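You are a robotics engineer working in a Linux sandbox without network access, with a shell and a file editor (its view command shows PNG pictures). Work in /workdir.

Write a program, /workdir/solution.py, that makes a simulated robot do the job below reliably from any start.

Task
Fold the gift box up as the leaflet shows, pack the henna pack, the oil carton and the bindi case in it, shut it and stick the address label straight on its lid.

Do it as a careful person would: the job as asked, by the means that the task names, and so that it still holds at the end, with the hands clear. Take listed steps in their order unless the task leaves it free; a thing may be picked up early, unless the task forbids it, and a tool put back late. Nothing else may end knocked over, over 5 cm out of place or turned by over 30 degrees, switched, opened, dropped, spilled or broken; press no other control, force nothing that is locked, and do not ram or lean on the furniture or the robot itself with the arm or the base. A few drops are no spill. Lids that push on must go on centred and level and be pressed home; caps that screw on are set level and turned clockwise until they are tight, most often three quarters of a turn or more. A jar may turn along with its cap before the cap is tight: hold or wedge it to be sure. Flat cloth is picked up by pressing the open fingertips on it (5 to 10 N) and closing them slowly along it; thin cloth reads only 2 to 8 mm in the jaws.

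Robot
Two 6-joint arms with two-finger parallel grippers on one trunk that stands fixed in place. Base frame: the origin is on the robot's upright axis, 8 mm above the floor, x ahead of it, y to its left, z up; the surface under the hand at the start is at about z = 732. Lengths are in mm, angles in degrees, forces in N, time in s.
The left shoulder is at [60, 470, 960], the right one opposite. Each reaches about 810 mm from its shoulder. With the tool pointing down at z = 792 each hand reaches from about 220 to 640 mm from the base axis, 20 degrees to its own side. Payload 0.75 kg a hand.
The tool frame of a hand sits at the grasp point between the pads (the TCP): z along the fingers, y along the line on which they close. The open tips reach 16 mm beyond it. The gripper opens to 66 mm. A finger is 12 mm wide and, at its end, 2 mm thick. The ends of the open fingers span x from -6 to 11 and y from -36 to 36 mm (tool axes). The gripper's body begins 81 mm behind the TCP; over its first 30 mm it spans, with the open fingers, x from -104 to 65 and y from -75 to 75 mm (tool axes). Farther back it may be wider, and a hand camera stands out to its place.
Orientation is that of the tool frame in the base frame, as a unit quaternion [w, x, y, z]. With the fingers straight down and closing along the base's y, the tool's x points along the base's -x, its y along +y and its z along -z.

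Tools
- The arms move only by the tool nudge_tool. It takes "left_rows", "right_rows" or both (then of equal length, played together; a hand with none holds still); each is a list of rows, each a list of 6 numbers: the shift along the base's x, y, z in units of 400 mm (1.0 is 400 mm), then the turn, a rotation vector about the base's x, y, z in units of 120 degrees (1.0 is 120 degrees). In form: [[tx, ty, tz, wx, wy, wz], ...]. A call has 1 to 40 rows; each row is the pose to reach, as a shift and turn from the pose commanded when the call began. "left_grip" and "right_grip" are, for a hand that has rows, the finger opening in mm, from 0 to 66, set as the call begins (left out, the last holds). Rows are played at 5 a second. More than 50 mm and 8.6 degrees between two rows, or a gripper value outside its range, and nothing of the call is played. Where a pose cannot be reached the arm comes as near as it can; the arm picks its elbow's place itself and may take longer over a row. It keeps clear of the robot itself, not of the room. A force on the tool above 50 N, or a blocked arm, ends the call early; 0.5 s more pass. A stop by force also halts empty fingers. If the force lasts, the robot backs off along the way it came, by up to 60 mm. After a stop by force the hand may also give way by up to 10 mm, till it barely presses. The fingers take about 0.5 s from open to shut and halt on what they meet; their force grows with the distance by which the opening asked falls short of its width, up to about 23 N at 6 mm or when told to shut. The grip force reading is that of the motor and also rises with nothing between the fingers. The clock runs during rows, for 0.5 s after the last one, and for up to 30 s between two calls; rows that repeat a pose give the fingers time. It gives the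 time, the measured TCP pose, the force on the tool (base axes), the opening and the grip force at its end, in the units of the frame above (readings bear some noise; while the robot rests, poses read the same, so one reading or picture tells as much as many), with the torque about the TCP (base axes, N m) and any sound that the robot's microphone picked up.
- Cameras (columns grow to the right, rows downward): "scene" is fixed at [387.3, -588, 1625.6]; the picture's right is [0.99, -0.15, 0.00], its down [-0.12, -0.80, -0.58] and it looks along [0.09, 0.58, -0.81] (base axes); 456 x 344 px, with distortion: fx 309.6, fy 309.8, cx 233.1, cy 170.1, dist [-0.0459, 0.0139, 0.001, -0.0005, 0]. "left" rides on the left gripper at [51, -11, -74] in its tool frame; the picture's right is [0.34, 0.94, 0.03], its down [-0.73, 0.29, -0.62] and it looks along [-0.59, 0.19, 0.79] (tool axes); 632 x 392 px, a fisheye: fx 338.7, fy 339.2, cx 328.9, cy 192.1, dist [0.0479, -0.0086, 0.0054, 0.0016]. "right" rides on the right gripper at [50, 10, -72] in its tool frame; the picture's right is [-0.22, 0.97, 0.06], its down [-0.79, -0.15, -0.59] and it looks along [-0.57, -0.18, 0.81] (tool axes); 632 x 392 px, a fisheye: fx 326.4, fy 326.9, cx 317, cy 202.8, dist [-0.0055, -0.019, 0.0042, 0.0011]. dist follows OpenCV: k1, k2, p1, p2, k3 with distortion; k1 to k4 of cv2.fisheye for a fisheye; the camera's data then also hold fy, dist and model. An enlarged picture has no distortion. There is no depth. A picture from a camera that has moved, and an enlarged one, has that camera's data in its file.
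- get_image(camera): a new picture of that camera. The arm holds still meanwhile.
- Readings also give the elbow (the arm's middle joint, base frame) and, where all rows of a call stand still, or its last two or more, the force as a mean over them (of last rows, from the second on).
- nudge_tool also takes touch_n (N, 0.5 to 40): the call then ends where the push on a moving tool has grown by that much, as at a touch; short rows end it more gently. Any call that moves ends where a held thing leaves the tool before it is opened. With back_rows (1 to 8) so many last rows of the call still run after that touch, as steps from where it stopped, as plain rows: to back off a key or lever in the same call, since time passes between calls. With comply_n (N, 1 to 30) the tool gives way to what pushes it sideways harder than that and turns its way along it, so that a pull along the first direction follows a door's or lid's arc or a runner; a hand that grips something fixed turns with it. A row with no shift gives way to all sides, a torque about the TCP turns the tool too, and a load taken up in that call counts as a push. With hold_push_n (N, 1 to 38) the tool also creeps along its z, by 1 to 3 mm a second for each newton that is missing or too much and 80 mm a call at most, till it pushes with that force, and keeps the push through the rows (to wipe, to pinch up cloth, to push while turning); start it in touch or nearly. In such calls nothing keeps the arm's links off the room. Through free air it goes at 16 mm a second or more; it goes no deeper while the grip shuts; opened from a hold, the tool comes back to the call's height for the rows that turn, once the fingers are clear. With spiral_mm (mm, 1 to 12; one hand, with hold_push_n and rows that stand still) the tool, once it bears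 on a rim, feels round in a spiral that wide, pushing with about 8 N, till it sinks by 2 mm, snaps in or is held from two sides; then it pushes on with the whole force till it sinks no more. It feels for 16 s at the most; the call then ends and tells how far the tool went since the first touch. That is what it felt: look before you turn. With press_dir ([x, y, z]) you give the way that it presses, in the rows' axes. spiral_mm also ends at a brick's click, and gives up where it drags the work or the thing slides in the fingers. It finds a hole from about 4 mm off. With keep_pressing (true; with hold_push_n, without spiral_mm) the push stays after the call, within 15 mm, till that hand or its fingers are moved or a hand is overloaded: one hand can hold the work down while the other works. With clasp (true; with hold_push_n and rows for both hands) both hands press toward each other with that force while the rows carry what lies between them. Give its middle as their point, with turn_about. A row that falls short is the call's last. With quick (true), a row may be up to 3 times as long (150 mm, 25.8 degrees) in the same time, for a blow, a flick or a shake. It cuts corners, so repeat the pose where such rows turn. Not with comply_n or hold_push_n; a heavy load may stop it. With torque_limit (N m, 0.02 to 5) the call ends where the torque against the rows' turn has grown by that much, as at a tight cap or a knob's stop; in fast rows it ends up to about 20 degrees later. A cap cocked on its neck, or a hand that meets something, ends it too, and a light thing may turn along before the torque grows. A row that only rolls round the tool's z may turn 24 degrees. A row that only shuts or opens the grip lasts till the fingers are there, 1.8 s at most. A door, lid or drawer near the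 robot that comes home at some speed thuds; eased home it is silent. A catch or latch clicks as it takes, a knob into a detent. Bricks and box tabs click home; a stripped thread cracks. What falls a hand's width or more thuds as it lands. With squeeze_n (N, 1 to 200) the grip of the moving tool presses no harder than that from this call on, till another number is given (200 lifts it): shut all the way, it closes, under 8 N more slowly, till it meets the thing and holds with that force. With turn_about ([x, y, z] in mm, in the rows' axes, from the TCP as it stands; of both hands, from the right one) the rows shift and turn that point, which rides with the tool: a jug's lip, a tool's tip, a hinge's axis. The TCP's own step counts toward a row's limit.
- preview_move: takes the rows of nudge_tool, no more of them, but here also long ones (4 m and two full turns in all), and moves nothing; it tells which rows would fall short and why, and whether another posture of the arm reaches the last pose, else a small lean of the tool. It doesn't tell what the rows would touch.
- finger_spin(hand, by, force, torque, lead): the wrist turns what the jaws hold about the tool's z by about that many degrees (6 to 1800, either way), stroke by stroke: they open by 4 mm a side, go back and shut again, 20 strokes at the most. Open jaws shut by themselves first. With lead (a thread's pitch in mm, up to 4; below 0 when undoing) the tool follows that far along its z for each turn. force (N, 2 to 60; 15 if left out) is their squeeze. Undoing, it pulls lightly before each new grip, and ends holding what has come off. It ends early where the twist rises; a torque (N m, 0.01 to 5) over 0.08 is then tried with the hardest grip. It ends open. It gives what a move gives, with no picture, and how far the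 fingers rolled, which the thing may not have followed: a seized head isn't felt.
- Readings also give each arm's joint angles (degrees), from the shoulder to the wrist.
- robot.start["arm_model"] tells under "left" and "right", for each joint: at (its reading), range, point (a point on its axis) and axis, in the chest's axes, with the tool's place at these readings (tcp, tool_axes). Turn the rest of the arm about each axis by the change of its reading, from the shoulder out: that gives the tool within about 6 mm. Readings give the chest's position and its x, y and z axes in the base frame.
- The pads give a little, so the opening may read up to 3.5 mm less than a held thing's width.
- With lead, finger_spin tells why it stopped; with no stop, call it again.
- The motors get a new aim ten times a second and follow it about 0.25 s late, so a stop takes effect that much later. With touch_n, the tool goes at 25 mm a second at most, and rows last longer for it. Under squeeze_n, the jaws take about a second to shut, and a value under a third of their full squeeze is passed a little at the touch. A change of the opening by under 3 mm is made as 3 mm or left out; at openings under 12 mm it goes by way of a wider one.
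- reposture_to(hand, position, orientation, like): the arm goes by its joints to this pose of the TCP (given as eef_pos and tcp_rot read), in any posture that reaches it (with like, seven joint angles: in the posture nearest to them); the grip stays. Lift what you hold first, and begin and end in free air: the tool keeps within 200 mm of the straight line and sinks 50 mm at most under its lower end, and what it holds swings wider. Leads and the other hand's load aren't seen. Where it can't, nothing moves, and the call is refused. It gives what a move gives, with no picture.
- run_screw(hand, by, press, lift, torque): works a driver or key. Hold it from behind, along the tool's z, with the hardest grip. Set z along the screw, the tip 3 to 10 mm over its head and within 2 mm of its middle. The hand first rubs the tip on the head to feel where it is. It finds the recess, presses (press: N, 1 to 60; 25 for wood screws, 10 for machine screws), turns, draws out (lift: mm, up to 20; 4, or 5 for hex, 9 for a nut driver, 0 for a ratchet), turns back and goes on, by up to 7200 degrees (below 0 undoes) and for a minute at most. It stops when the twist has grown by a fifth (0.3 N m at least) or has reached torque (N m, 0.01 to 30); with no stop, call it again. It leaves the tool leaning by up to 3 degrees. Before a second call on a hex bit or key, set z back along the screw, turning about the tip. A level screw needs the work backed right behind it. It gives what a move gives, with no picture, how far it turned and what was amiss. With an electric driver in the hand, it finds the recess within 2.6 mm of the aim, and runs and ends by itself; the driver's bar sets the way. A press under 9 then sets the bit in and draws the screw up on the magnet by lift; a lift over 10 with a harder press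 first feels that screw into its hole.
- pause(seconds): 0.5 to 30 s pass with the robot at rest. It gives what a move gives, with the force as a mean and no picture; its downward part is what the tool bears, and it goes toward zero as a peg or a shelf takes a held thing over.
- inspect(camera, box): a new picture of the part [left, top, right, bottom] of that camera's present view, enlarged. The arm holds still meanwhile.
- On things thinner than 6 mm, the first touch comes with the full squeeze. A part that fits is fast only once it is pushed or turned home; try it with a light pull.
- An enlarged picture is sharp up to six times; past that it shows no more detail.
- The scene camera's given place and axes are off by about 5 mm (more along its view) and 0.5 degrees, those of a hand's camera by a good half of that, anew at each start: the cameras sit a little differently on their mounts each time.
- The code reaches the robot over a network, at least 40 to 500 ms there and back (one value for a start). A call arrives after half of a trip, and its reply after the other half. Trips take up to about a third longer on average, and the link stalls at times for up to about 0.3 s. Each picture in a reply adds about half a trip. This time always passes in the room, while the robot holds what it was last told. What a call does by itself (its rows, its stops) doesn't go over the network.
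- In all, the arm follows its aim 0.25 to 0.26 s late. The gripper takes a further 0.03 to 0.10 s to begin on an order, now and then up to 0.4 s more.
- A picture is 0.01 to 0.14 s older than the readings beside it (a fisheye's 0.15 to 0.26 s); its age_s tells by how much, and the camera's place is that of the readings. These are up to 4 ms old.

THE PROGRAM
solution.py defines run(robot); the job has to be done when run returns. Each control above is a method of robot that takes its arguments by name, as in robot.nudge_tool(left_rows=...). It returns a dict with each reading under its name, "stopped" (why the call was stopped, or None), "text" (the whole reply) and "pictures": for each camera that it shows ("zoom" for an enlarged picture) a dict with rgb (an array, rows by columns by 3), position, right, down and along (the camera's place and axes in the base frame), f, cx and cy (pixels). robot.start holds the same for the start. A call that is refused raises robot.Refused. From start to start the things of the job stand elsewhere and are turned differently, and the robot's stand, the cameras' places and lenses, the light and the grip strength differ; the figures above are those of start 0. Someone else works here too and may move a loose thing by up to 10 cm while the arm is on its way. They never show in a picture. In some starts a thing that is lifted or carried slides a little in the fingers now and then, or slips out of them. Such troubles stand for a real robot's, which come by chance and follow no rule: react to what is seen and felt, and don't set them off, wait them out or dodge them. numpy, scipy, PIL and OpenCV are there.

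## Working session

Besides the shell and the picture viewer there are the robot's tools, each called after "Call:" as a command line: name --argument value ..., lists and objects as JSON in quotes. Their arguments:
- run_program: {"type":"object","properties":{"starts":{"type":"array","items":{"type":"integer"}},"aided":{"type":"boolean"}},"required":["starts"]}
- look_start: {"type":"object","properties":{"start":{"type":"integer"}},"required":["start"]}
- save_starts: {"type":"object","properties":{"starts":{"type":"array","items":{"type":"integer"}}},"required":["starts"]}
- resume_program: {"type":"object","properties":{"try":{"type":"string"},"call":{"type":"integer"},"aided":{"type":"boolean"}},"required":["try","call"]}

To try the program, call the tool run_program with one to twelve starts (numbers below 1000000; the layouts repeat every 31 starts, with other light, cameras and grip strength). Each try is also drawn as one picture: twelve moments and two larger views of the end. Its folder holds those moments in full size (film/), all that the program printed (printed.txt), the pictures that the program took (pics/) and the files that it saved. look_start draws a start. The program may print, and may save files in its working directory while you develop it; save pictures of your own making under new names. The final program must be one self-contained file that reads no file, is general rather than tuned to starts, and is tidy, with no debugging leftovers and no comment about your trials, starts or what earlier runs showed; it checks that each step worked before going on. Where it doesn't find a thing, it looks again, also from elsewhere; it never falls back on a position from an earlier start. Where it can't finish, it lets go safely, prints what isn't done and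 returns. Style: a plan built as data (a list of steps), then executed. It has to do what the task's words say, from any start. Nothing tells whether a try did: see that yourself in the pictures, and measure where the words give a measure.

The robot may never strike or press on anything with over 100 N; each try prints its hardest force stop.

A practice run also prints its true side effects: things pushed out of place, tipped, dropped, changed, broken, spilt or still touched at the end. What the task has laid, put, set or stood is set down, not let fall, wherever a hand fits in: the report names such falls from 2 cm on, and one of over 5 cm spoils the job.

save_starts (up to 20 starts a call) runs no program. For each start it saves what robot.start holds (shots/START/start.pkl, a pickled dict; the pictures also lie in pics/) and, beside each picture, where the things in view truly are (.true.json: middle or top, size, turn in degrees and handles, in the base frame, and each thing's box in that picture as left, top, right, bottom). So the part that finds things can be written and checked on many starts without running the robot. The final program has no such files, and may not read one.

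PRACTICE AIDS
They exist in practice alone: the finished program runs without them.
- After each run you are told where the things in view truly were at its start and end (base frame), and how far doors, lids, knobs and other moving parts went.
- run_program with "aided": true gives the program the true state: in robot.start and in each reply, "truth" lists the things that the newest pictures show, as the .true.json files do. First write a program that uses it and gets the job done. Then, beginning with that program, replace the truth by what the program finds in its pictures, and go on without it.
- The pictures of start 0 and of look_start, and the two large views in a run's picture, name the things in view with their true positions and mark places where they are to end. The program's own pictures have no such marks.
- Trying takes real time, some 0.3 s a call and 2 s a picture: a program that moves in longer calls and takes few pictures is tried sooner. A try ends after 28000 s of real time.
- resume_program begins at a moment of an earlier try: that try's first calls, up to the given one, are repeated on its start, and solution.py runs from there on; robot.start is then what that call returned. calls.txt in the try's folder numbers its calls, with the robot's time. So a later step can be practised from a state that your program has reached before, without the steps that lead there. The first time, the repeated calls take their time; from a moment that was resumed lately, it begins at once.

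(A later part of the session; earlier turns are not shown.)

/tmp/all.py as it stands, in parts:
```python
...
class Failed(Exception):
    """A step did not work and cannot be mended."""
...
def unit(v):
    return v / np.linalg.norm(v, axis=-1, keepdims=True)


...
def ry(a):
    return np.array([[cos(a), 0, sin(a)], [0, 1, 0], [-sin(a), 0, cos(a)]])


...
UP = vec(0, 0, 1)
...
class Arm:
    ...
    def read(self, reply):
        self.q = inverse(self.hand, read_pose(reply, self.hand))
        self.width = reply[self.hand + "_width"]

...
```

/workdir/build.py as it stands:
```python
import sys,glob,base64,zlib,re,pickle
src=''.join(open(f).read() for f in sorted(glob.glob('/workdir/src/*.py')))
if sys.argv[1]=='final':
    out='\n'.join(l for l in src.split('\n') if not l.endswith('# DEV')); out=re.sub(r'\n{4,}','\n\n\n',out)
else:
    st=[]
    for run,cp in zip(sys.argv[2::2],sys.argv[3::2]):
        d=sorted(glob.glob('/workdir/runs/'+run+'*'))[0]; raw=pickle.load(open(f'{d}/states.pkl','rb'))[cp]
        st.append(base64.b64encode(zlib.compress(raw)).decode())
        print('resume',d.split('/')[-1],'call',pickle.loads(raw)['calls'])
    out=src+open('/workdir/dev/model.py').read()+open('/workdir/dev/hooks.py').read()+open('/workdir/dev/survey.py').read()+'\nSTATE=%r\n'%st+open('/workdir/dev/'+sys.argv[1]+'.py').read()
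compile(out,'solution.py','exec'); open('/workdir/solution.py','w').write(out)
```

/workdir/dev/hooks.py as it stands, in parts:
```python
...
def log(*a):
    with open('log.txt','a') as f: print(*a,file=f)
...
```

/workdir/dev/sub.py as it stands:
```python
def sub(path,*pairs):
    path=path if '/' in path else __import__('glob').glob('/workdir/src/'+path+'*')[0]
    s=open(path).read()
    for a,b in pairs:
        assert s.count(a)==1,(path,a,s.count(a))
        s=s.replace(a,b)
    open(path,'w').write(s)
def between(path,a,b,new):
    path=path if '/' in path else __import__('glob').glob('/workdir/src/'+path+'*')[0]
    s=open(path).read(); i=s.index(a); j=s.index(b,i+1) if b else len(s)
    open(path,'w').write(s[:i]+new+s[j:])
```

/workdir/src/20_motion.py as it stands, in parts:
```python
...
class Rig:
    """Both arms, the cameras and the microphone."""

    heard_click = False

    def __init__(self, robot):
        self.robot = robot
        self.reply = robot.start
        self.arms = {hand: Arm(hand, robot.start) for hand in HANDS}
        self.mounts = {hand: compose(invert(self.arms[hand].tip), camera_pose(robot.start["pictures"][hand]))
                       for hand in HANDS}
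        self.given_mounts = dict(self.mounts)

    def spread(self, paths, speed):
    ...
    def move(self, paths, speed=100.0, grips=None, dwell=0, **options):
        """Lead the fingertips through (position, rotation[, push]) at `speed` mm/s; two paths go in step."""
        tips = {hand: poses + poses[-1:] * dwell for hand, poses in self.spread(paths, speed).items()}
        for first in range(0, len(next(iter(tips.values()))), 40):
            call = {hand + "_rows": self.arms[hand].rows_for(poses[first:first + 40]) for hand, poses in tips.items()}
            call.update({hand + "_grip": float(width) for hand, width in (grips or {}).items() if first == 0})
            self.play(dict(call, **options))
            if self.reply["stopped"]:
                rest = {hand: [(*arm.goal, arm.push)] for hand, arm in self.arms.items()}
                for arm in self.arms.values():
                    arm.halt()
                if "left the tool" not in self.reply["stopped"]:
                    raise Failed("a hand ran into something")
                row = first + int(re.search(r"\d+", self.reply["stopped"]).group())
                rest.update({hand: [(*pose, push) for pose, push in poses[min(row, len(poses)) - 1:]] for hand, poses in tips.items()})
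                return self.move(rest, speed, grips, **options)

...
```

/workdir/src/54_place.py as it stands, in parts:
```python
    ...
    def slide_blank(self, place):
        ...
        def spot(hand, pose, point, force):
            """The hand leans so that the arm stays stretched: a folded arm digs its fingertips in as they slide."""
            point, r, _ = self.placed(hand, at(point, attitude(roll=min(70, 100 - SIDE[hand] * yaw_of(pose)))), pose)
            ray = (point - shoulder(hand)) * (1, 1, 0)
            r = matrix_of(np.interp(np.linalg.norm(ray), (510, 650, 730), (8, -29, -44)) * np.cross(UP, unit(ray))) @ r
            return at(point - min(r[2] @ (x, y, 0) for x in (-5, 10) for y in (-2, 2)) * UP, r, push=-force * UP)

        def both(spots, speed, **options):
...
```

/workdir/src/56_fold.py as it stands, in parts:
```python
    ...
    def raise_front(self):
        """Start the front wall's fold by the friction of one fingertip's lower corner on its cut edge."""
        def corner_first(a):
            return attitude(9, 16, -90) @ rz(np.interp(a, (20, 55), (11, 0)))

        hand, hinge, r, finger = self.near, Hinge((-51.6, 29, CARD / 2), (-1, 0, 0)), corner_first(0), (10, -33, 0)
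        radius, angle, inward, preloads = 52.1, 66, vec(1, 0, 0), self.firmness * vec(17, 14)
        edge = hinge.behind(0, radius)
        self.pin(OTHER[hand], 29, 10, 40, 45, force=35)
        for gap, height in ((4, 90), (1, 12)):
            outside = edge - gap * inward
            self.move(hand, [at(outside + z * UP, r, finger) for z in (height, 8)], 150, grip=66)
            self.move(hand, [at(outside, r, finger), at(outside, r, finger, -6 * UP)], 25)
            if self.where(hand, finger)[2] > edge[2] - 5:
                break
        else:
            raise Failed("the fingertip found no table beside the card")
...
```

Call:
resume_program --try "105_start27" --call 634 --aided true

```text
start 27: the program ran to its end; ended at 1680 s after 68 calls; force stops 0; side effects: none; picture: runs/107_start27/film.png
truly, at the start (base frame, mm): gift box middle [228.0, -45.0, 740.0], turned -94.0 degrees; henna pack middle [382.0, 217.0, 755.0], turned 88.0 degrees; gift box inside top [232.0, -46.0, 741.0], turned -94.0 degrees; oil carton middle [445.0, 244.0, 757.0], turned 173.0 degrees; bindi case middle [539.0, 259.0, 754.0], turned 95.0 degrees; address label middle [233.0, -447.0, 814.0], turned -121.0 degrees; gift board middle [460.0, 229.0, 742.0], turned 105.0 degrees; gift box left inner wall middle [239.0, 128.0, 740.0], turned to -0.0 degrees (shut 90.0, open 0.0); gift box left back ear middle [311.0, 57.0, 740.0], turned to 0.0 degrees (shut 90.0, open 0.0); gift box left lid wing middle [389.0, 40.0, 740.0], turned to 0.0 degrees (shut 90.0, open 0.0); gift box left wall top middle [237.0, 99.0, 740.0], turned to -0.0 degrees (shut 90.0, open 0.0); gift box back wall middle [306.0, -50.0, 740.0], turned to -0.0 degrees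 (shut 90.0, open 0.0); gift box right back ear middle [298.0, -157.0, 740.0], turned to 0.0 degrees (shut 90.0, open 0.0); gift box left outer wall middle [235.0, 69.0, 740.0], turned to -0.0 degrees (shut 90.0, open 0.0); gift box right outer wall middle [221.0, -160.0, 740.0], turned to -0.0 degrees (shut 90.0, open 0.0); gift box right wall top middle [219.0, -190.0, 740.0], turned to -0.0 degrees (shut 90.0, open 0.0)
truly, at the end (base frame, mm): gift box middle [389.0, -1.0, 740.0], turned -93.0 degrees; address label middle [390.0, -1.0, 793.0], turned -93.0 degrees; label feeder middle [291.0, -483.0, 776.0], turned -129.0 degrees; gift board middle [460.0, 229.0, 742.0], turned 105.0 degrees; gift box left wall top middle [393.0, 84.0, 793.0], turned to 85.0 degrees (shut 90.0, open 0.0); gift box right wall top middle [385.0, -86.0, 793.0], turned to 93.0 degrees (shut 90.0, open 0.0); gift box left outer wall middle [393.0, 88.0, 767.0], turned to 89.5 degrees (shut 90.0, open 0.0); gift box left inner wall middle [393.0, 81.0, 768.0], turned to 94.2 degrees (shut 90.0, open 0.0); gift box right outer wall middle [385.0, -89.0, 767.0], turned to 89.5 degrees (shut 90.0, open 0.0); gift box left lid wing middle [393.0, 77.0, 771.0], turned to 88.8 degrees (shut 90.0, open 0.0); gift box right front ear middle [356.0, -84.0, 765.0], turned to 89.4 degrees (shut 90.0, open 0.0); gift box right inner wall middle [385.0, -82.0, 767.0], turned to 86.2 degrees (shut 90.0, open 0.0); gift box right lid wing middle [386.0, -78.0, 771.0], turned to 88.8 degrees (shut 90.0, open 0.0); gift box lid middle [390.0, -1.0, 791.0], turned to 91.5 degrees (shut 90.0, open 0.0)
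truly, parts that move: gift box left inner wall turns from 90 (shut) to 0 (open) degrees: -0 at the start, -0 to 94.2 on the way, 94.2 at the end; gift box left back ear turns from 90 (shut) to 0 (open) degrees: 0 at the start, 0 to 0 on the way, 0 at the end; gift box left lid wing turns from 90 (shut) to 0 (open) degrees: 0 at the start, 0 to 88.8 on the way, 88.8 at the end; gift box left wall top turns from 90 (shut) to 0 (open) degrees: -0 at the start, -0 to 85 on the way, 85 at the end; gift box back wall turns from 90 (shut) to 0 (open) degrees: -0 at the start, -0 to 91.2 on the way, 91.1 at the end; gift box right back ear turns from 90 (shut) to 0 (open) degrees: 0 at the start, 0 to 0 on the way, 0 at the end; gift box left outer wall turns from 90 (shut) to 0 (open) degrees: -0 at the start, -0 to 89.5 on the way, 89.5 at the end; gift box right outer wall turns from 90 (shut) to 0 (open) degrees: -0 at the start, -0 to 89.5 on the way, 89.5 at the end
OK
```

```bash
cd /workdir && ./V 107_start27 27 27 130; grep "  label\|END" runs/107_start27/log.txt | cut -c1-100; sed -n 1,200p dev/dry.py | grep -n "plate" | cut -c1-260
```

```text
#### 27 peel the label off its feeder
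#635 L [-74 374 262] e[-0.5 -0 0.2] F[4 -1 1] w66 | box[390,-1,740] y-2 t0 F=89 B=91 lid=92 flap=88 Lfe=89 Lbe=89 Lo=90 Lt=85 Li=9
#636 R [-45 -385 262] e[0.1 0.6 2 ] F[5 2 1] w66 |  
  match address label [0.99] [78.28 55.46  0.2 ]
  found address label err [1.  0.8 0.5] 0.2 [0.3 0.5 0.2]
#643 R [-134 -451 139] e[1.3 -1.2 0.8] F[3 -0 0] w66 |  
#648 R [-143 -391 121] e[-0.7 -0.8 -1.4] F[-3 -2 -1] w0 |  
#649 R [-104 -412 61] e[2.4 4.8 1.8] F[-13 10 5] w0 |  
#650 R [-113 -407 121] e[0.4 -1.1 1.2] F[-0 -1 -4] w0 |  
  match address label [0.97] [78.28 56.03  0.2 ]
  found address label err [ 0.5  1.6 -1.8] -0.3 [0.3 1.  0.2]
#657 R [-109 -457 119] e[0.6 -0.1 1.3] F[4 3 -1] w66 |  
#659 R [-118 -451 74] e[0.2 -0.1 -0 ] F[1 -1 2] w66 |  
#660 R [-102 -462 91] e[0 -0.6 1.5] F[-0 1 -3] w66 |  
#661 R [-111 -456 88] e[1.7 -0.8 1.9] F[4 0 -1] w44 |  
#662 R [-119 -450 85] e[0.6 -0.9 1.7] F[2 -1 0] w22 |  
#663 R [-128 -443 82] e[0.5 -0.9 1.6] F[2 -0 0] w0 |  
#664 R [-98 -465 174] e[0.1 -0.6 -0.3] F[-0 1 -4] w0 |  
#665 R [-0 -0 161] e[-3.1 -0.3 0.4] F[-3 -7 0] w0 |  
#666 R [-0 -0 110] e[-2.8 2.3 1.2] F[0 1 1] w0 |  
#667 L [45 105 140] e[-0.2 0.7 -0.1] F[-6 3 0] w66 |  
#669 L [90 85 150] e[-1.1 1.3 -0.4] F[-7 5 0] w66 |  
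#671 L [-15 175 125] e[0.1 0.8 0.1] F[3 -2 -2] w66 |  
  in hand [0.83 0.86] [-0.99  0.5   0.44] [-0.    4.39 -0.42]
== checkpoint s28 call 671 t 1603 cpu 1 box[390, -1, 740] y-2 t0 F=89 B=91 lid=92 flap=88? Lfe=89? Lbe=89? Lo=90 Lt=85 Li=94 Lw=89
  label [1. 1.] [ 1.47 -1.09 54.33] -0.6736372405213661
END box[389, -1, 740] y-3 t0 F=89? B=91? lid=92 flap=88? Lfe=89? Lbe=89? Lo=90 Lt=85 Li=94 Lw=89 Rfe
1:# dry run of an experiment with ideal motion: reach, plate, hand-hand and table clearances; draws moments
37:            m=np.minimum(q-JOINT_LOW,JOINT_HIGH-q); note('joint',(m.min(),'j%d'%m.argmin(),i)); note('plate',(*plate_gap(h,t,a.width),i))
45:    bad={k:v for k,v in res.items() if v[0]<dict(joint=2,plate=3,table=12,hands=8,wide=-2400,card=2,jump=-25)[k]}
```

```bash
cd /workdir
python3 - <<'E'
exec(open('/workdir/dev/sub.py').read())
sub('54',('''"""The hand leans so that the arm stays stretched: a folded arm digs its fingertips in as they slide."""''','''"""The hand leans away from the body, and so that the arm stays stretched: a folded arm digs its fingertips in."""'''),
('''np.cross(UP, unit(ray))) @ r
''','''np.cross(UP, unit(ray))) @ r
            r = ry(np.interp(point[0], (190, 268), (36, 0))) @ r
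'''))
E
./D "[27,29]" | grep -v "peel\|hover\|raise_front"; python3 build.py full 101_start29 s3 101_start25 s3
```

```text
== 27 ['[ 375. -100.] -0', '[ 375. -100.] -0', '[375.   0.] 0', '[375.   0.] 0']
== 29 ['[375.  60.] 0', '[375.  60.] 0', '[375.   0.] 0', '[375.   0.] 0']
resume 101_start29 call 67
resume 101_start25 call 67
```

```bash
cd /workdir && python3 - <<'E'
import glob,pickle,re,numpy as np
rows=[]
for d in sorted(glob.glob('runs/09[4-7]*')+glob.glob('runs/101*')):
    try: L=open(d+'/log.txt').read()
    except: continue
    m=re.search(r'#### 4 raise.*?(?=#### 5|\Z)',L,re.S)
    if not m: continue
    calls=[int(x) for x in re.findall(r'^#(\d+) ',m[0],re.M)]
    rec={r['call']:r for r in pickle.load(open(d+'/rec.pkl','rb'))}
    F=[max(np.linalg.norm(rec[c]['o'][h+'_contact_force']) for h in('left','right')) for c in calls]
    print(d[5:],' '.join('%.0f'%f for f in F[:14]),[x[:60] for x in re.findall(r'stopped in[^\']*',m[0])])
E
```

```text
095_start39 6 34 35 36 37 27 23 6 33 35 35 37 37 27 []
095_start45 7 35 36 35 39 33 28 25 []
095_start66 7 33 35 35 36 37 29 26 7 30 31 30 36 37 []
095_start67 6 35 33 32 33 38 30 27 7 34 34 34 36 37 []
095_start68 6 32 33 36 37 25 23 6 35 34 35 36 39 26 []
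095_start69 6 34 34 34 32 34 29 26 []
095_start70 5 32 32 31 36 37 26 26 []
095_start71 6 33 34 33 36 36 28 25 []
095_start72 6 35 35 36 34 36 27 26 []
095_start73 7 33 34 34 33 34 38 38 27 25 []
095_start74 6 31 31 31 34 34 26 26 []
095_start76 7 31 32 33 36 35 29 25 []
101_start20 6 34 36 37 39 36 28 26 []
101_start27 7 35 36 34 38 39 28 27 []
```

```bash
cd /workdir && for r in 100_start26 100_start30 098_start79; do echo == $r; cat runs/$r/printed.txt | cut -c1-100; awk 'NR>1{printf "%d:%s%.1f ",$1,($4=="get_image"?"I":($4=="pause"?"P":"")),$2-p} {p=$2}' runs/$r/calls.txt | tr ' ' '\n' | sed -n 66,175p | tr '\n' ' '; echo; done; ./V 101_start20 4 4 150; awk 'NR>1{printf "%d:%s%.1f ",$1,($4=="get_image"?"I":($4=="pause"?"P":"")),$2-p} {p=$2}' runs/101_start20/calls.txt | tr ' ' '\n' | sed -n 88,125p | tr '\n' ' '
```

```text
== 100_start26
Trouble at 'raise the front wall': a hand ran into something.
The box is folded, packed, shut and labelled.
67:I0.3 68:3.6 69:3.8 70:1.2 71:I0.3 72:I0.4 73:3.5 74:I0.4 75:3.3 76:8.6 77:1.8 78:3.6 79:1.5 80:1.6 81:6.9 82:6.8 83:2.2 84:I0.3 85:I0.4 86:3.6 87:I0.3 88:3.3 89:2.0 90:1.0 91:1.2 92:I0.3 93:I0.4 94:3.6 95:I0.3 96:3.3 97:8.5 98:1.8 99:3.6 100:1.6 101:1.6 102:6.9 103:6.8 104:2.0 105:I0.3 106:I0.5 107:3.5 108:I0.3 109:3.3 110:1.9 111:1.0 112:1.2 113:I0.3 114:I0.4 115:3.5 116:I0.3 117:3.3 118:8.7 119:1.7 120:3.7 121:1.6 122:1.6 123:6.8 124:6.9 125:2.0 126:I0.3 127:I0.4 128:3.5 129:I0.3 130:3.4 131:3.5 132:2.6 133:2.8 134:1.6 135:2.1 136:1.2 137:1.2 138:1.8 139:1.2 140:1.2 141:1.8 142:1.3 143:2.0 144:1.3 145:2.0 146:1.2 147:I0.3 148:I0.5 149:3.5 150:I0.2 151:3.4 152:4.4 153:2.7 154:2.6 155:1.5 156:2.6 157:3.0 158:7.7 159:1.8 160:1.2 161:2.0 162:2.8 163:2.2 164:1.7 165:I0.3 166:I0.4 167:3.6 168:I0.2 169:3.4 170:4.1 171:2.4 172:2.6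 173:4.5 174:P10.7 175:3.0 176:1.9 
== 100_start30
Trouble at 'raise the front wall': a hand ran into something.
Trouble at 'raise the front wall': a hand ran into something.
The box is folded, packed, shut and labelled.
67:I0.3 68:3.2 69:4.8 70:1.2 71:I0.2 72:I0.4 73:3.6 74:I0.2 75:3.3 76:8.5 77:1.8 78:3.6 79:1.5 80:1.6 81:6.8 82:6.7 83:2.0 84:I0.2 85:I0.4 86:3.5 87:I0.2 88:3.4 89:3.8 90:2.5 91:2.6 92:1.6 93:2.2 94:1.1 95:1.8 96:1.7 97:1.1 98:1.2 99:1.8 100:1.1 101:2.0 102:1.3 103:2.0 104:1.1 105:I0.3 106:I0.3 107:3.5 108:I0.2 109:3.4 110:4.7 111:2.5 112:2.6 113:1.5 114:2.2 115:1.1 116:1.4 117:1.7 118:1.2 119:1.1 120:1.8 121:1.1 122:2.0 123:1.3 124:2.0 125:1.1 126:I0.3 127:I0.4 128:3.5 129:I0.2 130:3.3 131:4.4 132:2.6 133:2.6 134:1.5 135:2.6 136:3.0 137:7.6 138:1.7 139:1.2 140:2.0 141:2.7 142:2.2 143:1.5 144:I0.3 145:I0.4 146:3.4 147:I0.3 148:3.2 149:4.1 150:2.4 151:2.3 152:4.4 153:P10.8 154:3.0 155:1.7 156:2.6 157:1.7 158:1.2 159:I0.2 160:I0.4 161:3.5 162:I0.2 163:3.3 164:4.3 165:2.4 166:2.1 167:1.4 168:1.7 169:2.2 170:P2.2 171:2.2 172:2.3 173:2.2 174:2.5 175:1.0 176:2.1 
== 098_start79
Trouble at 'make room to fold': the right hand cannot reach along its path.
Trouble at 'make room to fold': a hand ran into something.
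Trouble at 'raise the front wall': a hand ran into something.
The box is folded, packed, shut and labelled.
67:I0.2 68:1.5 69:1.1 70:1.7 71:1.1 72:1.2 73:1.7 74:7.6 75:3.7 76:1.1 77:I0.2 78:I0.3 79:3.4 80:I0.2 81:3.2 82:8.4 83:1.7 84:2.2 85:1.1 86:1.1 87:1.8 88:1.1 89:1.1 90:1.7 91:1.6 92:5.9 93:1.3 94:7.4 95:1.1 96:I0.2 97:I0.3 98:3.4 99:I0.2 100:3.2 101:8.0 102:1.8 103:2.5 104:1.5 105:1.7 106:2.5 107:1.5 108:1.8 109:2.4 110:1.5 111:1.5 112:6.8 113:6.7 114:1.5 115:I0.3 116:I0.2 117:3.4 118:I0.2 119:3.2 120:3.9 121:I0.2 122:3.2 123:4.8 124:1.7 125:1.1 126:I0.2 127:I0.3 128:3.4 129:I0.2 130:3.2 131:8.4 132:1.9 133:2.5 134:1.5 135:2.2 136:2.5 137:1.6 138:2.1 139:2.3 140:1.7 141:1.5 142:1.1 143:6.5 144:1.1 145:6.8 146:1.5 147:I0.2 148:I0.3 149:3.4 150:I0.2 151:3.2 152:3.2 153:2.5 154:2.7 155:1.5 156:2.0 157:1.1 158:1.2 159:1.7 160:1.2 161:1.5 162:1.7 163:1.2 164:1.9 165:1.3 166:1.9 167:1.1 168:I0.2 169:I0.3 170:3.3 171:I0.2 172:3.2 173:3.9 174:2.7 175:2.6 176:1.6 
#### 4 raise the front wall
#89 L [29 3 19] e[0.7 0.2 0.1] F[-4 4 3] w40 |  
#90 L [29 3 10] e[1.6 -0.1 0.8] F[4 -4 33] w40 | box[373,-44,744] 
#91 L [29 3 10] e[1.6 -0.1 0.7] F[6 -4 35] w40 R [-78 -14 17] e[-1 -0.2 -0.1] F[1 0 2] w66 |  
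#92 L [29 3 10] e[1.6 -0.1 0.7] F[5 -5 36] w40 R [-78 -14 9] e[-0.9 -0.3 0.5] F[1 0 10] w66 |  
#93 L [29 3 10] e[1.8 0.6 0.5] F[18 -8 34] w40 R [-74 -14 10] e[1.6 -1.7 0 ] F[-15 -2 -1] w66 |  
  set [1.44 1.48 0.15]
#94 L [29 3 10] e[1.7 0.6 0.6] F[12 -3 34] w40 R [-72 -14 10] e[-0.4 -1.7 0.1] F[-18 -5 -1] w66 |  
  set [-0.51  1.47  0.28]
#95 L [29 3 10] e[1.5 0.5 0.7] F[8 -3 26] w40 R [-40 -20 57] e[-11.1 -1.9 -8.3] F[-14 -6 8] w66 | F=51 
  miss [-11.17   2.35  -7.51]
#96 L [29 3 10] e[1.4 0.2 1 ] F[2 -4 25] w40 R [-65 -20 55] e[-0.1 -0.7 -1.3] F[3 4 -3] w66 | F=24 
  seen [375. -43.] 0.2 err [-0.9 -0.6] -0.0 F 24/24
== checkpoint s5 call 106 t 212 cpu 10 box[373, -43, 744] y0 t0 F=24?
89:3.6 90:2.6 91:2.6 92:1.5 93:2.6 94:3.0 95:7.6 96:1.8 97:1.2 98:2.1 99:2.8 100:2.2 101:1.8 102:I0.2 103:I0.4 104:3.4 105:I0.3 106:3.3 107:4.1 108:2.4 109:2.4 110:4.4 111:P10.7 112:3.0 113:1.9 114:2.5 115:1.8 116:1.2 117:I0.3 118:I0.4 119:3.5 120:I0.2 121:3.3 122:4.1 123:2.4 124:2.2 125:1.4 126:1.8 
```

```bash
cd /workdir && cat > solution.py <<'E'
def run(robot):
    print("\n".join(l[:200] for l in robot.start["text"].split("\n") if not l.startswith(("chest", "left_joint", "right_joint")) and "elbow" not in l and "rot" not in l))
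E
```

```text
(no output)
```

Call:
resume_program --try "100_start30" --call 93 --aided true

```text
start 30: the program ran to its end; ended at 180 s after 0 calls; force stops 1, the hardest at 50 N; side effects: bk box front is still touched; picture: runs/108_start30/film.png
truly, at the start (base frame, mm): gift box middle [366.0, -70.0, 751.0], turned -100.0 degrees; henna pack middle [472.0, 287.0, 766.0], turned 14.0 degrees; gift box inside top [370.0, -71.0, 752.0], turned -100.0 degrees; oil carton middle [442.0, 353.0, 768.0], turned -123.0 degrees; bindi case middle [399.0, 449.0, 766.0], turned -83.0 degrees; address label middle [446.0, -357.0, 824.0], turned -70.0 degrees; gift box front wall middle [290.0, -57.0, 751.0], turned to 0.0 degrees (shut 90.0, open 0.0); gift box right front ear middle [273.0, -163.0, 751.0], turned to -0.0 degrees (shut 90.0, open 0.0); gift box left front ear middle [309.0, 49.0, 751.0], turned to -0.0 degrees (shut 90.0, open 0.0); gift box right outer wall middle [347.0, -183.0, 751.0], turned to -0.0 degrees (shut 90.0, open 0.0); gift box left outer wall middle [386.0, 43.0, 751.0], turned to -0.0 degrees (shut 90.0, open 0.0); gift box left inner wall middle [396.0, 101.0, 751.0], turned to -0.0 degrees (shut 90.0, open 0.0); gift box back wall middle [443.0, -83.0, 751.0], turned to -0.0 degrees (shut 90.0, open 0.0); gift box right wall top middle [342.0, -213.0, 751.0], turned to -0.0 degrees (shut 90.0, open 0.0); gift box left wall top middle [391.0, 73.0, 751.0], turned to -0.0 degrees (shut 90.0, open 0.0); gift box right inner wall middle [337.0, -241.0, 751.0], turned to -0.0 degrees (shut 90.0, open 0.0)
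truly, at the end (base frame, mm): gift box middle [381.0, -36.0, 751.0], turned -96.0 degrees; henna pack middle [472.0, 287.0, 766.0], turned 14.0 degrees; gift box inside top [385.0, -36.0, 752.0], turned -96.0 degrees; oil carton middle [442.0, 353.0, 768.0], turned -123.0 degrees; bindi case middle [399.0, 449.0, 766.0], turned -83.0 degrees; address label middle [446.0, -357.0, 824.0], turned -70.0 degrees; gift box front wall middle [304.0, -28.0, 751.0], turned to -0.0 degrees (shut 90.0, open 0.0); gift box back wall middle [459.0, -43.0, 751.0], turned to 0.0 degrees (shut 90.0, open 0.0); gift box right front ear middle [294.0, -135.0, 751.0], turned to 0.0 degrees (shut 90.0, open 0.0); gift box left outer wall middle [392.0, 79.0, 751.0], turned to 0.3 degrees (shut 90.0, open 0.0); gift box left back ear middle [468.0, 64.0, 751.0], turned to 0.1 degrees (shut 90.0, open 0.0); gift box right outer wall middle [370.0, -150.0, 751.0], turned to 0.3 degrees (shut 90.0, open 0.0); gift box lid middle [535.0, -51.0, 751.0], turned to -0.0 degrees (shut 90.0, open 0.0); gift box left front ear middle [315.0, 79.0, 751.0], turned to 0.2 degrees (shut 90.0, open 0.0); gift box right back ear middle [447.0, -150.0, 751.0], turned to 0.1 degrees (shut 90.0, open 0.0); gift box left wall top middle [395.0, 109.0, 751.0], turned to 0.1 degrees (shut 90.0, open 0.0)
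truly, parts that move: gift box front wall turns from 90 (shut) to 0 (open) degrees: 0 at the start, 0 to 0 on the way, -0 at the end; gift box right front ear turns from 90 (shut) to 0 (open) degrees: -0 at the start, -0 to -0 on the way, 0 at the end; gift box left front ear turns from 90 (shut) to 0 (open) degrees: -0 at the start, -0 to 0.2 on the way, 0.2 at the end; gift box right outer wall turns from 90 (shut) to 0 (open) degrees: -0 at the start, -0 to 0.3 on the way, 0.3 at the end; gift box left outer wall turns from 90 (shut) to 0 (open) degrees: -0 at the start, -0 to 0.3 on the way, 0.3 at the end; gift box left inner wall turns from 90 (shut) to 0 (open) degrees: -0 at the start, -0 to -0 on the way, -0 at the end; gift box back wall turns from 90 (shut) to 0 (open) degrees: -0 at the start, -0 to -0 on the way, 0 at the end; gift box right wall top turns from 90 (shut) to 0 (open) degrees: -0 at the start, -0 to 0.2 on the way, 0.2 at the end
clock: 179.7
left_eef_pos: [409.6, -23.6, 768.0]
left_contact_force: [1.6, -0.7, 0.2]
left_ft_torque: [0.02, 0.06, -0.03]
left_width: 39.9
left_gripper_force: 0.1
right_eef_pos: [303.3, -50.4, 771.7]
right_contact_force: [-0.5, 0.3, 0.4]
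right_ft_torque: [0.04, 0.05, -0.03]
right_width: 66.0
right_gripper_force: 0.4
left joints allow a turn about the tool's z of: [70.0, -270.0]
right joints allow a turn about the tool's z of: [200.0, -140.0]
stops so far: 1, the hardest at 50 N
stopped in row 8 (left hand): the force on the tool passed its limit at 50 N (the readings are from after the stop); the commanded pose is now the measured one
```

```bash
cd /workdir
python3 - <<'E'
exec(open('/workdir/dev/sub.py').read())
sub('20',('    heard_click = False\n','    heard_click = False\n    stops = 0\n'),('''                    raise Failed("a hand ran into something")''','''                    self.stops += 1
                    raise Failed("a hand ran into something")'''))
sub('56',('40, 45, force=35)','40, 45, force=max(26, 34 - 4 * self.rig.stops))'))
E
python3 build.py full
```

```text
(no output)
```

Call:
run_program --starts '[51,52,53,54,55,56,57,58,59,60,61,29]' --aided true

```text
start 51: the program ran to its end; ended at 1927 s after 733 calls; force stops 0; side effects: none; picture: runs/109_start51/film.png
truly, at the start (base frame, mm): gift box middle [283.0, -69.0, 744.0], turned -95.0 degrees; henna pack middle [511.0, 348.0, 759.0], turned -165.0 degrees; gift box inside top [287.0, -70.0, 745.0], turned -95.0 degrees; oil carton middle [526.0, 270.0, 761.0], turned -113.0 degrees; bindi case middle [558.0, 212.0, 759.0], turned 26.0 degrees; address label middle [262.0, -412.0, 817.0], turned -79.0 degrees; gift box back wall middle [361.0, -77.0, 744.0], turned to -0.0 degrees (shut 90.0, open 0.0); gift box right back ear middle [349.0, -183.0, 744.0], turned to 0.0 degrees (shut 90.0, open 0.0); gift box right outer wall middle [272.0, -184.0, 744.0], turned to -0.0 degrees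 (shut 90.0, open 0.0); gift box lid middle [437.0, -83.0, 744.0], turned to -0.0 degrees (shut 90.0, open 0.0); gift box right wall top middle [270.0, -214.0, 744.0], turned to -0.0 degrees (shut 90.0, open 0.0); gift box right lid wing middle [429.0, -179.0, 744.0], turned to 0.0 degrees (shut 90.0, open 0.0); gift box front wall middle [205.0, -62.0, 744.0], turned to 0.0 degrees (shut 90.0, open 0.0); gift box right inner wall middle [267.0, -243.0, 744.0], turned to -0.0 degrees (shut 90.0, open 0.0); gift box right front ear middle [197.0, -169.0, 744.0], turned to -0.0 degrees (shut 90.0, open 0.0); gift box left back ear middle [369.0, 30.0, 744.0], turned to 0.0 degrees (shut 90.0, open 0.0)
truly, at the end (base frame, mm): gift box middle [378.0, -3.0, 744.0], turned -90.0 degrees; address label middle [381.0, -1.0, 797.0], turned -91.0 degrees; label feeder middle [305.0, -404.0, 780.0], turned -79.0 degrees; gift board middle [538.0, 265.0, 746.0], turned 5.0 degrees; gift box right wall top middle [378.0, -88.0, 797.0], turned to 92.1 degrees (shut 90.0, open 0.0); gift box left wall top middle [378.0, 83.0, 796.0], turned to 94.8 degrees (shut 90.0, open 0.0); gift box right outer wall middle [378.0, -91.0, 770.0], turned to 89.5 degrees (shut 90.0, open 0.0); gift box right front ear middle [348.0, -88.0, 769.0], turned to 89.4 degrees (shut 90.0, open 0.0); gift box left outer wall middle [378.0, 86.0, 770.0], turned to 89.5 degrees (shut 90.0, open 0.0); gift box right inner wall middle [378.0, -84.0, 771.0], turned to 87.1 degrees (shut 90.0, open 0.0); gift box right lid wing middle [378.0, -80.0, 775.0], turned to 88.8 degrees (shut 90.0, open 0.0); gift box left inner wall middle [378.0, 79.0, 770.0], turned to 84.4 degrees (shut 90.0, open 0.0);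 gift box left lid wing middle [379.0, 74.0, 775.0], turned to 90.8 degrees (shut 90.0, open 0.0); gift box lid middle [379.0, -3.0, 794.0], turned to 91.5 degrees (shut 90.0, open 0.0)
truly, parts that move: gift box back wall turns from 90 (shut) to 0 (open) degrees: -0 at the start, -0 to 108.6 on the way, 91.2 at the end; gift box right back ear turns from 90 (shut) to 0 (open) degrees: 0 at the start, -1.1 to 150.5 on the way, 89.4 at the end; gift box right outer wall turns from 90 (shut) to 0 (open) degrees: -0 at the start, -0 to 91.5 on the way, 89.5 at the end; gift box lid turns from 90 (shut) to 0 (open) degrees: -0 at the start, -2.7 to 91.5 on the way, 91.5 at the end; gift box right wall top turns from 90 (shut) to 0 (open) degrees: -0 at the start, -0 to 98.1 on the way, 92.1 at the end; gift box right lid wing turns from 90 (shut) to 0 (open) degrees: 0 at the start, -0.2 to 150.9 on the way, 88.8 at the end; gift box front wall turns from 90 (shut) to 0 (open) degrees: 0 at the start, 0 to 137.1 on the way, 89.3 at the end; gift box right inner wall turns from 90 (shut) to 0 (open) degrees: -0 at the start, -0 to 110.5 on the way, 87.1 at the end
OK

start 52: the program ran to its end; ended at 1748 s after 692 calls; force stops 0; side effects: none; picture: runs/109_start52/film.png
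truly, at the start (base frame, mm): gift box middle [277.0, -88.0, 736.0], turned -84.0 degrees; henna pack middle [551.0, 151.0, 751.0], turned -156.0 degrees; gift box inside top [281.0, -88.0, 737.0], turned -84.0 degrees; oil carton middle [528.0, 231.0, 754.0], turned 140.0 degrees; bindi case middle [493.0, 317.0, 751.0], turned 6.0 degrees; address label middle [264.0, -469.0, 810.0], turned -81.0 degrees; gift box right lid wing middle [442.0, -166.0, 736.0], turned to 0.0 degrees (shut 90.0, open 0.0); gift box right back ear middle [365.0, -186.0, 736.0], turned to 0.0 degrees (shut 90.0, open 0.0); gift box back wall middle [355.0, -80.0, 736.0], turned to -0.0 degrees (shut 90.0, open 0.0); gift box lid middle [431.0, -71.0, 736.0], turned to -0.0 degrees (shut 90.0, open 0.0); gift box right outer wall middle [290.0, -203.0, 736.0], turned to -0.0 degrees (shut 90.0, open 0.0); gift box tuck flap middle [503.0, -63.0, 736.0], turned to -0.0 degrees (shut 90.0, open 0.0); gift box right wall top middle [294.0, -232.0, 736.0], turned to -0.0 degrees (shut 90.0, open 0.0); gift box right inner wall middle [297.0, -261.0, 736.0], turned to -0.0 degrees (shut 90.0, open 0.0); gift box left lid wing middle [421.0, 25.0, 736.0], turned to 0.0 degrees (shut 90.0, open 0.0); gift board middle [524.0, 221.0, 739.0], turned -164.0 degrees
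truly, at the end (base frame, mm): address label middle [386.0, -1.0, 788.0], turned -90.0 degrees; label feeder middle [334.0, -454.0, 772.0], turned -72.0 degrees; gift board middle [523.0, 222.0, 739.0], turned -164.0 degrees; gift box right wall top middle [387.0, -86.0, 789.0], turned to 93.0 degrees (shut 90.0, open 0.0); gift box left wall top middle [385.0, 84.0, 789.0], turned to 94.6 degrees (shut 90.0, open 0.0); gift box right outer wall middle [387.0, -89.0, 763.0], turned to 89.5 degrees (shut 90.0, open 0.0); gift box left outer wall middle [384.0, 88.0, 763.0], turned to 89.5 degrees (shut 90.0, open 0.0); gift box left front ear middle [355.0, 84.0, 761.0], turned to 89.4 degrees (shut 90.0, open 0.0); gift box right inner wall middle [387.0, -82.0, 763.0], turned to 86.2 degrees (shut 90.0, open 0.0); gift box right lid wing middle [387.0, -78.0, 767.0], turned to 88.8 degrees (shut 90.0, open 0.0); gift box left inner wall middle [385.0, 81.0, 763.0], turned to 84.6 degrees (shut 90.0, open 0.0); gift box left lid wing middle [385.0, 77.0, 767.0], turned to 88.8 degrees (shut 90.0, open 0.0); gift box lid middle [386.0, -1.0, 787.0], turned to 91.5 degrees (shut 90.0, open 0.0)
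truly, parts that move: gift box right lid wing turns from 90 (shut) to 0 (open) degrees: 0 at the start, -0.2 to 146.5 on the way, 88.8 at the end; gift box right back ear turns from 90 (shut) to 0 (open) degrees: 0 at the start, -1.1 to 156.8 on the way, 89.4 at the end; gift box back wall turns from 90 (shut) to 0 (open) degrees: -0 at the start, -0 to 109.3 on the way, 91.2 at the end; gift box lid turns from 90 (shut) to 0 (open) degrees: -0 at the start, -3.9 to 91.5 on the way, 91.5 at the end; gift box right outer wall turns from 90 (shut) to 0 (open) degrees: -0 at the start, -0 to 91.8 on the way, 89.5 at the end; gift box tuck flap turns from 90 (shut) to 0 (open) degrees: -0 at the start, -3 to 113.4 on the way, 88 at the end; gift box right wall top turns from 90 (shut) to 0 (open) degrees: -0 at the start, -0 to 98.2 on the way, 93 at the end; gift box right inner wall turns from 90 (shut) to 0 (open) degrees: -0 at the start, -0 to 110.2 on the way, 86.2 at the end
OK

start 53: the program ran to its end; ended at 1445 s after 688 calls; force stops 0; side effects: none; picture: runs/109_start53/film.png
truly, at the start (base frame, mm): gift box middle [338.0, -18.0, 745.0], turned -87.0 degrees; henna pack middle [448.0, 392.0, 761.0], turned -153.0 degrees; gift box inside top [342.0, -17.0, 747.0], turned -87.0 degrees; oil carton middle [503.0, 326.0, 763.0], turned 128.0 degrees; bindi case middle [537.0, 249.0, 761.0], turned -19.0 degrees; address label middle [366.0, -395.0, 819.0], turned -92.0 degrees; gift box front wall middle [261.0, -21.0, 745.0], turned to 0.0 degrees (shut 90.0, open 0.0); gift box right front ear middle [267.0, -128.0, 745.0], turned to -0.0 degrees (shut 90.0, open 0.0); gift box right outer wall middle [344.0, -132.0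, 745.0], turned to -0.0 degrees (shut 90.0, open 0.0); gift box right wall top middle [345.0, -162.0, 745.0], turned to -0.0 degrees (shut 90.0, open 0.0); gift box back wall middle [416.0, -14.0, 745.0], turned to -0.0 degrees (shut 90.0, open 0.0); gift box left front ear middle [256.0, 86.0, 745.0], turned to -0.0 degrees (shut 90.0, open 0.0); gift box right back ear middle [420.0, -121.0, 745.0], turned to 0.0 degrees (shut 90.0, open 0.0); gift box left outer wall middle [333.0, 97.0, 745.0], turned to -0.0 degrees (shut 90.0, open 0.0); gift box right inner wall middle [346.0, -191.0, 745.0], turned to -0.0 degrees (shut 90.0, open 0.0); gift box left inner wall middle [330.0, 156.0, 745.0], turned to -0.0 degrees (shut 90.0, open 0.0)
truly, at the end (base frame, mm): address label middle [375.0, 7.0, 798.0], turned -92.0 degrees; label feeder middle [410.0, -396.0, 781.0], turned -92.0 degrees; gift board middle [493.0, 324.0, 748.0], turned 21.0 degrees; gift box left wall top middle [379.0, 92.0, 799.0], turned to 80.6 degrees (shut 90.0, open 0.0); gift box right wall top middle [374.0, -78.0, 798.0], turned to 94.9 degrees (shut 90.0, open 0.0); gift box left outer wall middle [379.0, 96.0, 772.0], turned to 89.5 degrees (shut 90.0, open 0.0); gift box right outer wall middle [374.0, -81.0, 772.0], turned to 89.5 degrees (shut 90.0, open 0.0); gift box left inner wall middle [379.0, 89.0, 774.0], turned to 98.5 degrees (shut 90.0, open 0.0); gift box left lid wing middle [379.0, 85.0, 777.0], turned to 88.8 degrees (shut 90.0, open 0.0); gift box right inner wall middle [374.0, -74.0, 772.0], turned to 84.3 degrees (shut 90.0, open 0.0); gift box right lid wing middle [375.0, -70.0, 777.0], turned to 88.8 degrees (shut 90.0, open 0.0); gift box lid middle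 [377.0, 7.0, 796.0], turned to 91.5 degrees (shut 90.0, open 0.0)
truly, parts that move: gift box front wall turns from 90 (shut) to 0 (open) degrees: 0 at the start, 0 to 136 on the way, 89.3 at the end; gift box right front ear turns from 90 (shut) to 0 (open) degrees: -0 at the start, -3 to 159.8 on the way, 89.4 at the end; gift box right outer wall turns from 90 (shut) to 0 (open) degrees: -0 at the start, -0.9 to 91.4 on the way, 89.5 at the end; gift box right wall top turns from 90 (shut) to 0 (open) degrees: -0 at the start, -0.3 to 98.6 on the way, 94.9 at the end; gift box back wall turns from 90 (shut) to 0 (open) degrees: -0 at the start, -0 to 108.6 on the way, 91.2 at the end; gift box left front ear turns from 90 (shut) to 0 (open) degrees: -0 at the start, -3 to 161.7 on the way, 89.4 at the end; gift box right back ear turns from 90 (shut) to 0 (open) degrees: 0 at the start, -1.1 to 149.1 on the way, 89.4 at the end; gift box left outer wall turns from 90 (shut) to 0 (open) degrees: -0 at the start, -0.1 to 90.5 on the way, 89.5 at the end
OK

start 54: the program ran to its end; ended at 1509 s after 695 calls; force stops 0; side effects: none; picture: runs/109_start54/film.png
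truly, at the start (base frame, mm): gift box middle [299.0, 25.0, 747.0], turned -91.0 degrees; henna pack middle [538.0, 309.0, 761.0], turned 143.0 degrees; gift box inside top [303.0, 25.0, 748.0], turned -91.0 degrees; oil carton middle [456.0, 299.0, 764.0], turned 128.0 degrees; bindi case middle [379.0, 245.0, 762.0], turned -65.0 degrees; address label middle [371.0, -414.0, 820.0], turned -90.0 degrees; gift box right back ear middle [374.0, -83.0, 747.0], turned to 0.0 degrees (shut 90.0, open 0.0); gift box right outer wall middle [298.0, -90.0, 747.0], turned to -0.0 degrees (shut 90.0, open 0.0); gift box back wall middle [377.0, 24.0, 747.0], turned to -0.0 degrees (shut 90.0, open 0.0); gift box right wall top middle [297.0, -120.0, 747.0], turned to -0.0 degrees (shut 90.0, open 0.0); gift box left inner wall middle [300.0, 199.0, 747.0], turned to -0.0 degrees (shut 90.0, open 0.0); gift box left wall top middle [300.0, 170.0, 747.0], turned to -0.0 degrees (shut 90.0, open 0.0); gift box left back ear middle [376.0, 131.0, 747.0], turned to 0.0 degrees (shut 90.0, open 0.0); gift box right lid wing middle [453.0, -73.0, 747.0], turned to 0.0 degrees (shut 90.0, open 0.0); gift box right inner wall middle [297.0, -149.0, 747.0], turned to -0.0 degrees (shut 90.0, open 0.0); gift box left outer wall middle [300.0, 140.0, 747.0], turned to -0.0 degrees (shut 90.0, open 0.0)
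truly, at the end (base frame, mm): gift box middle [380.0, -3.0, 747.0], turned -89.0 degrees; address label middle [380.0, -6.0, 799.0], turned -90.0 degrees; label feeder middle [415.0, -414.0, 783.0], turned -90.0 degrees; gift board middle [465.0, 277.0, 749.0], turned -72.0 degrees; gift box right wall top middle [382.0, -88.0, 799.0], turned to 93.0 degrees (shut 90.0, open 0.0); gift box left wall top middle [379.0, 82.0, 800.0], turned to 82.0 degrees (shut 90.0, open 0.0); gift box right front ear middle [352.0, -89.0, 772.0], turned to 89.4 degrees (shut 90.0, open 0.0); gift box right outer wall middle [382.0, -91.0, 773.0], turned to 89.5 degrees (shut 90.0, open 0.0); gift box left outer wall middle [379.0, 86.0, 773.0], turned to 89.5 degrees (shut 90.0, open 0.0); gift box right inner wall middle [382.0, -84.0, 774.0], turned to 86.2 degrees (shut 90.0, open 0.0); gift box right lid wing middle [382.0, -80.0, 778.0], turned to 88.8 degrees (shut 90.0, open 0.0); gift box left inner wall middle [379.0, 79.0, 775.0], turned to 97.1 degrees (shut 90.0, open 0.0); gift box left lid wing middle [379.0, 74.0, 778.0], turned to 88.8 degrees (shut 90.0, open 0.0); gift box lid middle [381.0, -3.0, 797.0], turned to 91.5 degrees (shut 90.0, open 0.0); gift box front wall middle [328.0, -4.0, 773.0], turned to 89.3 degrees (shut 90.0, open 0.0); gift box tuck flap middle [331.0, -4.0, 772.0], turned to 88.0 degrees (shut 90.0, open 0.0)
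truly, parts that move: gift box right back ear turns from 90 (shut) to 0 (open) degrees: 0 at the start, -1 to 154.5 on the way, 89.4 at the end; gift box right outer wall turns from 90 (shut) to 0 (open) degrees: -0 at the start, -0.7 to 91.6 on the way, 89.5 at the end; gift box back wall turns from 90 (shut) to 0 (open) degrees: -0 at the start, -0 to 110.7 on the way, 91.1 at the end; gift box right wall top turns from 90 (shut) to 0 (open) degrees: -0 at the start, -0.1 to 98.8 on the way, 93 at the end; gift box left inner wall turns from 90 (shut) to 0 (open) degrees: -0 at the start, -0 to 111 on the way, 97.1 at the end; gift box left wall top turns from 90 (shut) to 0 (open) degrees: -0 at the start, -0.6 to 99.3 on the way, 82 at the end; gift box left back ear turns from 90 (shut) to 0 (open) degrees: 0 at the start, -4.5 to 151.2 on the way, 89.5 at the end; gift box right lid wing turns from 90 (shut) to 0 (open) degrees: 0 at the start, 0 to 148.1 on the way, 88.8 at the end
OK

start 55: the program ran to its end; ended at 1455 s after 662 calls; force stops 0; side effects: none; picture: runs/109_start55/film.png
truly, at the start (base frame, mm): gift box middle [281.0, 26.0, 737.0], turned -84.0 degrees; henna pack middle [400.0, 220.0, 753.0], turned -1.0 degrees; gift box inside top [285.0, 26.0, 739.0], turned -84.0 degrees; oil carton middle [406.0, 306.0, 755.0], turned -24.0 degrees; bindi case middle [411.0, 381.0, 752.0], turned -44.0 degrees; address label middle [242.0, -374.0, 811.0], turned -79.0 degrees; gift board middle [404.0, 321.0, 740.0], turned -175.0 degrees; gift box right back ear middle [367.0, -73.0, 737.0], turned to 0.0 degrees (shut 90.0, open 0.0); gift box back wall middle [359.0, 34.0, 737.0], turned to -0.0 degrees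 (shut 90.0, open 0.0); gift box right outer wall middle [292.0, -88.0, 737.0], turned to -0.0 degrees (shut 90.0, open 0.0); gift box right lid wing middle [444.0, -55.0, 737.0], turned to 0.0 degrees (shut 90.0, open 0.0); gift box right wall top middle [295.0, -118.0, 737.0], turned to -0.0 degrees (shut 90.0, open 0.0); gift box lid middle [434.0, 41.0, 737.0], turned to -0.0 degrees (shut 90.0, open 0.0); gift box left inner wall middle [264.0, 199.0, 737.0], turned to -0.0 degrees (shut 90.0, open 0.0); gift box right inner wall middle [298.0, -147.0, 737.0], turned to -0.0 degrees (shut 90.0, open 0.0); gift box right front ear middle [215.0, -88.0, 737.0], turned to -0.0 degrees (shut 90.0, open 0.0)
truly, at the end (base frame, mm): gift box middle [386.0, 5.0, 737.0], turned -90.0 degrees; address label middle [242.0, -374.0, 811.0], turned -79.0 degrees; label feeder middle [286.0, -366.0, 773.0], turned -79.0 degrees; gift board middle [404.0, 321.0, 740.0], turned -175.0 degrees; gift box right outer wall middle [386.0, -83.0, 764.0], turned to 89.5 degrees (shut 90.0, open 0.0); gift box right wall top middle [386.0, -80.0, 790.0], turned to 94.8 degrees (shut 90.0, open 0.0); gift box right inner wall middle [386.0, -76.0, 764.0], turned to 84.4 degrees (shut 90.0, open 0.0); gift box right lid wing middle [387.0, -72.0, 769.0], turned to 90.2 degrees (shut 90.0, open 0.0); gift box left wall top middle [385.0, 90.0, 790.0], turned to 92.0 degrees (shut 90.0, open 0.0); gift box left outer wall middle [385.0, 94.0, 764.0], turned to 89.5 degrees (shut 90.0, open 0.0); gift box left lid wing middle [386.0, 83.0, 769.0], turned to 88.8 degrees (shut 90.0, open 0.0); gift box left inner wall middle [385.0, 87.0, 765.0], turned to 87.2 degrees (shut 90.0, open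 0.0)
truly, parts that move: gift box right back ear turns from 90 (shut) to 0 (open) degrees: 0 at the start, -1 to 154.3 on the way, 89.4 at the end; gift box back wall turns from 90 (shut) to 0 (open) degrees: -0 at the start, -0 to 108.8 on the way, 91.1 at the end; gift box right outer wall turns from 90 (shut) to 0 (open) degrees: -0 at the start, -0.2 to 91.3 on the way, 89.5 at the end; gift box right lid wing turns from 90 (shut) to 0 (open) degrees: 0 at the start, -0.6 to 151.1 on the way, 90.2 at the end; gift box right wall top turns from 90 (shut) to 0 (open) degrees: -0 at the start, -0 to 99.1 on the way, 94.8 at the end; gift box lid turns from 90 (shut) to 0 (open) degrees: -0 at the start, -1.3 to 91.5 on the way, 91.4 at the end; gift box left inner wall turns from 90 (shut) to 0 (open) degrees: -0 at the start, -0 to 110.7 on the way, 87.2 at the end; gift box right inner wall turns from 90 (shut) to 0 (open) degrees: -0 at the start, -0 to 110.6 on the way, 84.4 at the end
Trouble at 'peel the label off its feeder': a pose was out of reach.
FAILED 27 a pose was out of reach

start 56: the program ran to its end; ended at 1518 s after 711 calls; force stops 0; side effects: none; picture: runs/109_start56/film.png
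truly, at the start (base frame, mm): gift box middle [395.0, 28.0, 737.0], turned -70.0 degrees; henna pack middle [385.0, 317.0, 752.0], turned 1.0 degrees; gift box inside top [399.0, 29.0, 739.0], turned -70.0 degrees; oil carton middle [388.0, 394.0, 754.0], turned 112.0 degrees; bindi case middle [410.0, 483.0, 751.0], turned -5.0 degrees; address label middle [478.0, -308.0, 811.0], turned -66.0 degrees; gift box front wall middle [322.0, 1.0, 737.0], turned to 0.0 degrees (shut 90.0, open 0.0); gift box left front ear middle [286.0, 102.0, 737.0], turned to -0.0 degrees (shut 90.0, open 0.0); gift box left outer wall middle [355.0, 136.0, 737.0], turned to -0.0 degrees (shut 90.0, open 0.0); gift box right front ear middle [360.0, -99.0, 737.0], turned to -0.0 degrees (shut 90.0, open 0.0); gift board middle [397.0, 401.0, 739.0], turned 169.0 degrees; gift box left wall top middle [345.0, 164.0, 737.0], turned to -0.0 degrees (shut 90.0, open 0.0); gift box left inner wall middle [335.0, 191.0, 737.0], turned to -0.0 degrees (shut 90.0, open 0.0); gift box right outer wall middle [435.0, -80.0, 737.0], turned to -0.0 degrees (shut 90.0, open 0.0); gift box back wall middle [468.0, 55.0, 737.0], turned to -0.0 degrees (shut 90.0, open 0.0); gift box left back ear middle [430.0, 155.0, 737.0], turned to 0.0 degrees (shut 90.0, open 0.0)
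truly, at the end (base frame, mm): gift box middle [370.0, -6.0, 737.0], turned -91.0 degrees; address label middle [371.0, -6.0, 790.0], turned -91.0 degrees; gift board middle [397.0, 401.0, 739.0], turned 169.0 degrees; label feeder middle [518.0, -290.0, 773.0], turned -66.0 degrees; gift box right wall top middle [369.0, -91.0, 790.0], turned to 84.5 degrees (shut 90.0, open 0.0); gift box left wall top middle [371.0, 79.0, 790.0], turned to 94.9 degrees (shut 90.0, open 0.0); gift box right outer wall middle [369.0, -94.0, 764.0], turned to 89.5 degrees (shut 90.0, open 0.0); gift box right inner wall middle [369.0, -87.0, 765.0], turned to 94.7 degrees (shut 90.0, open 0.0); gift box right lid wing middle [370.0, -83.0, 769.0], turned to 88.8 degrees (shut 90.0, open 0.0); gift box left outer wall middle [371.0, 83.0, 764.0], turned to 89.5 degrees (shut 90.0, open 0.0); gift box left inner wall middle [371.0, 76.0, 764.0], turned to 84.3 degrees (shut 90.0, open 0.0); gift box left lid wing middle [372.0, 71.0, 769.0], turned to 89.1 degrees (shut 90.0, open 0.0); gift box lid middle [371.0, -6.0, 788.0], turned to 91.5 degrees (shut 90.0, open 0.0)
truly, parts that move: gift box front wall turns from 90 (shut) to 0 (open) degrees: 0 at the start, 0 to 136.6 on the way, 89.3 at the end; gift box left front ear turns from 90 (shut) to 0 (open) degrees: -0 at the start, -4.1 to 157 on the way, 89.4 at the end; gift box left outer wall turns from 90 (shut) to 0 (open) degrees: -0 at the start, -0 to 90.5 on the way, 89.5 at the end; gift box right front ear turns from 90 (shut) to 0 (open) degrees: -0 at the start, -4.1 to 163.4 on the way, 89.5 at the end; gift box left wall top turns from 90 (shut) to 0 (open) degrees: -0 at the start, -0 to 99.4 on the way, 94.9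 at the end; gift box left inner wall turns from 90 (shut) to 0 (open) degrees: -0 at the start, -0 to 110.8 on the way, 84.3 at the end; gift box right outer wall turns from 90 (shut) to 0 (open) degrees: -0 at the start, -0.1 to 92.9 on the way, 89.5 at the end; gift box back wall turns from 90 (shut) to 0 (open) degrees: -0 at the start, -0 to 108.3 on the way, 91.2 at the end
OK

start 57: the program ran to its end; ended at 1470 s after 698 calls; force stops 0; side effects: none; picture: runs/109_start57/film.png
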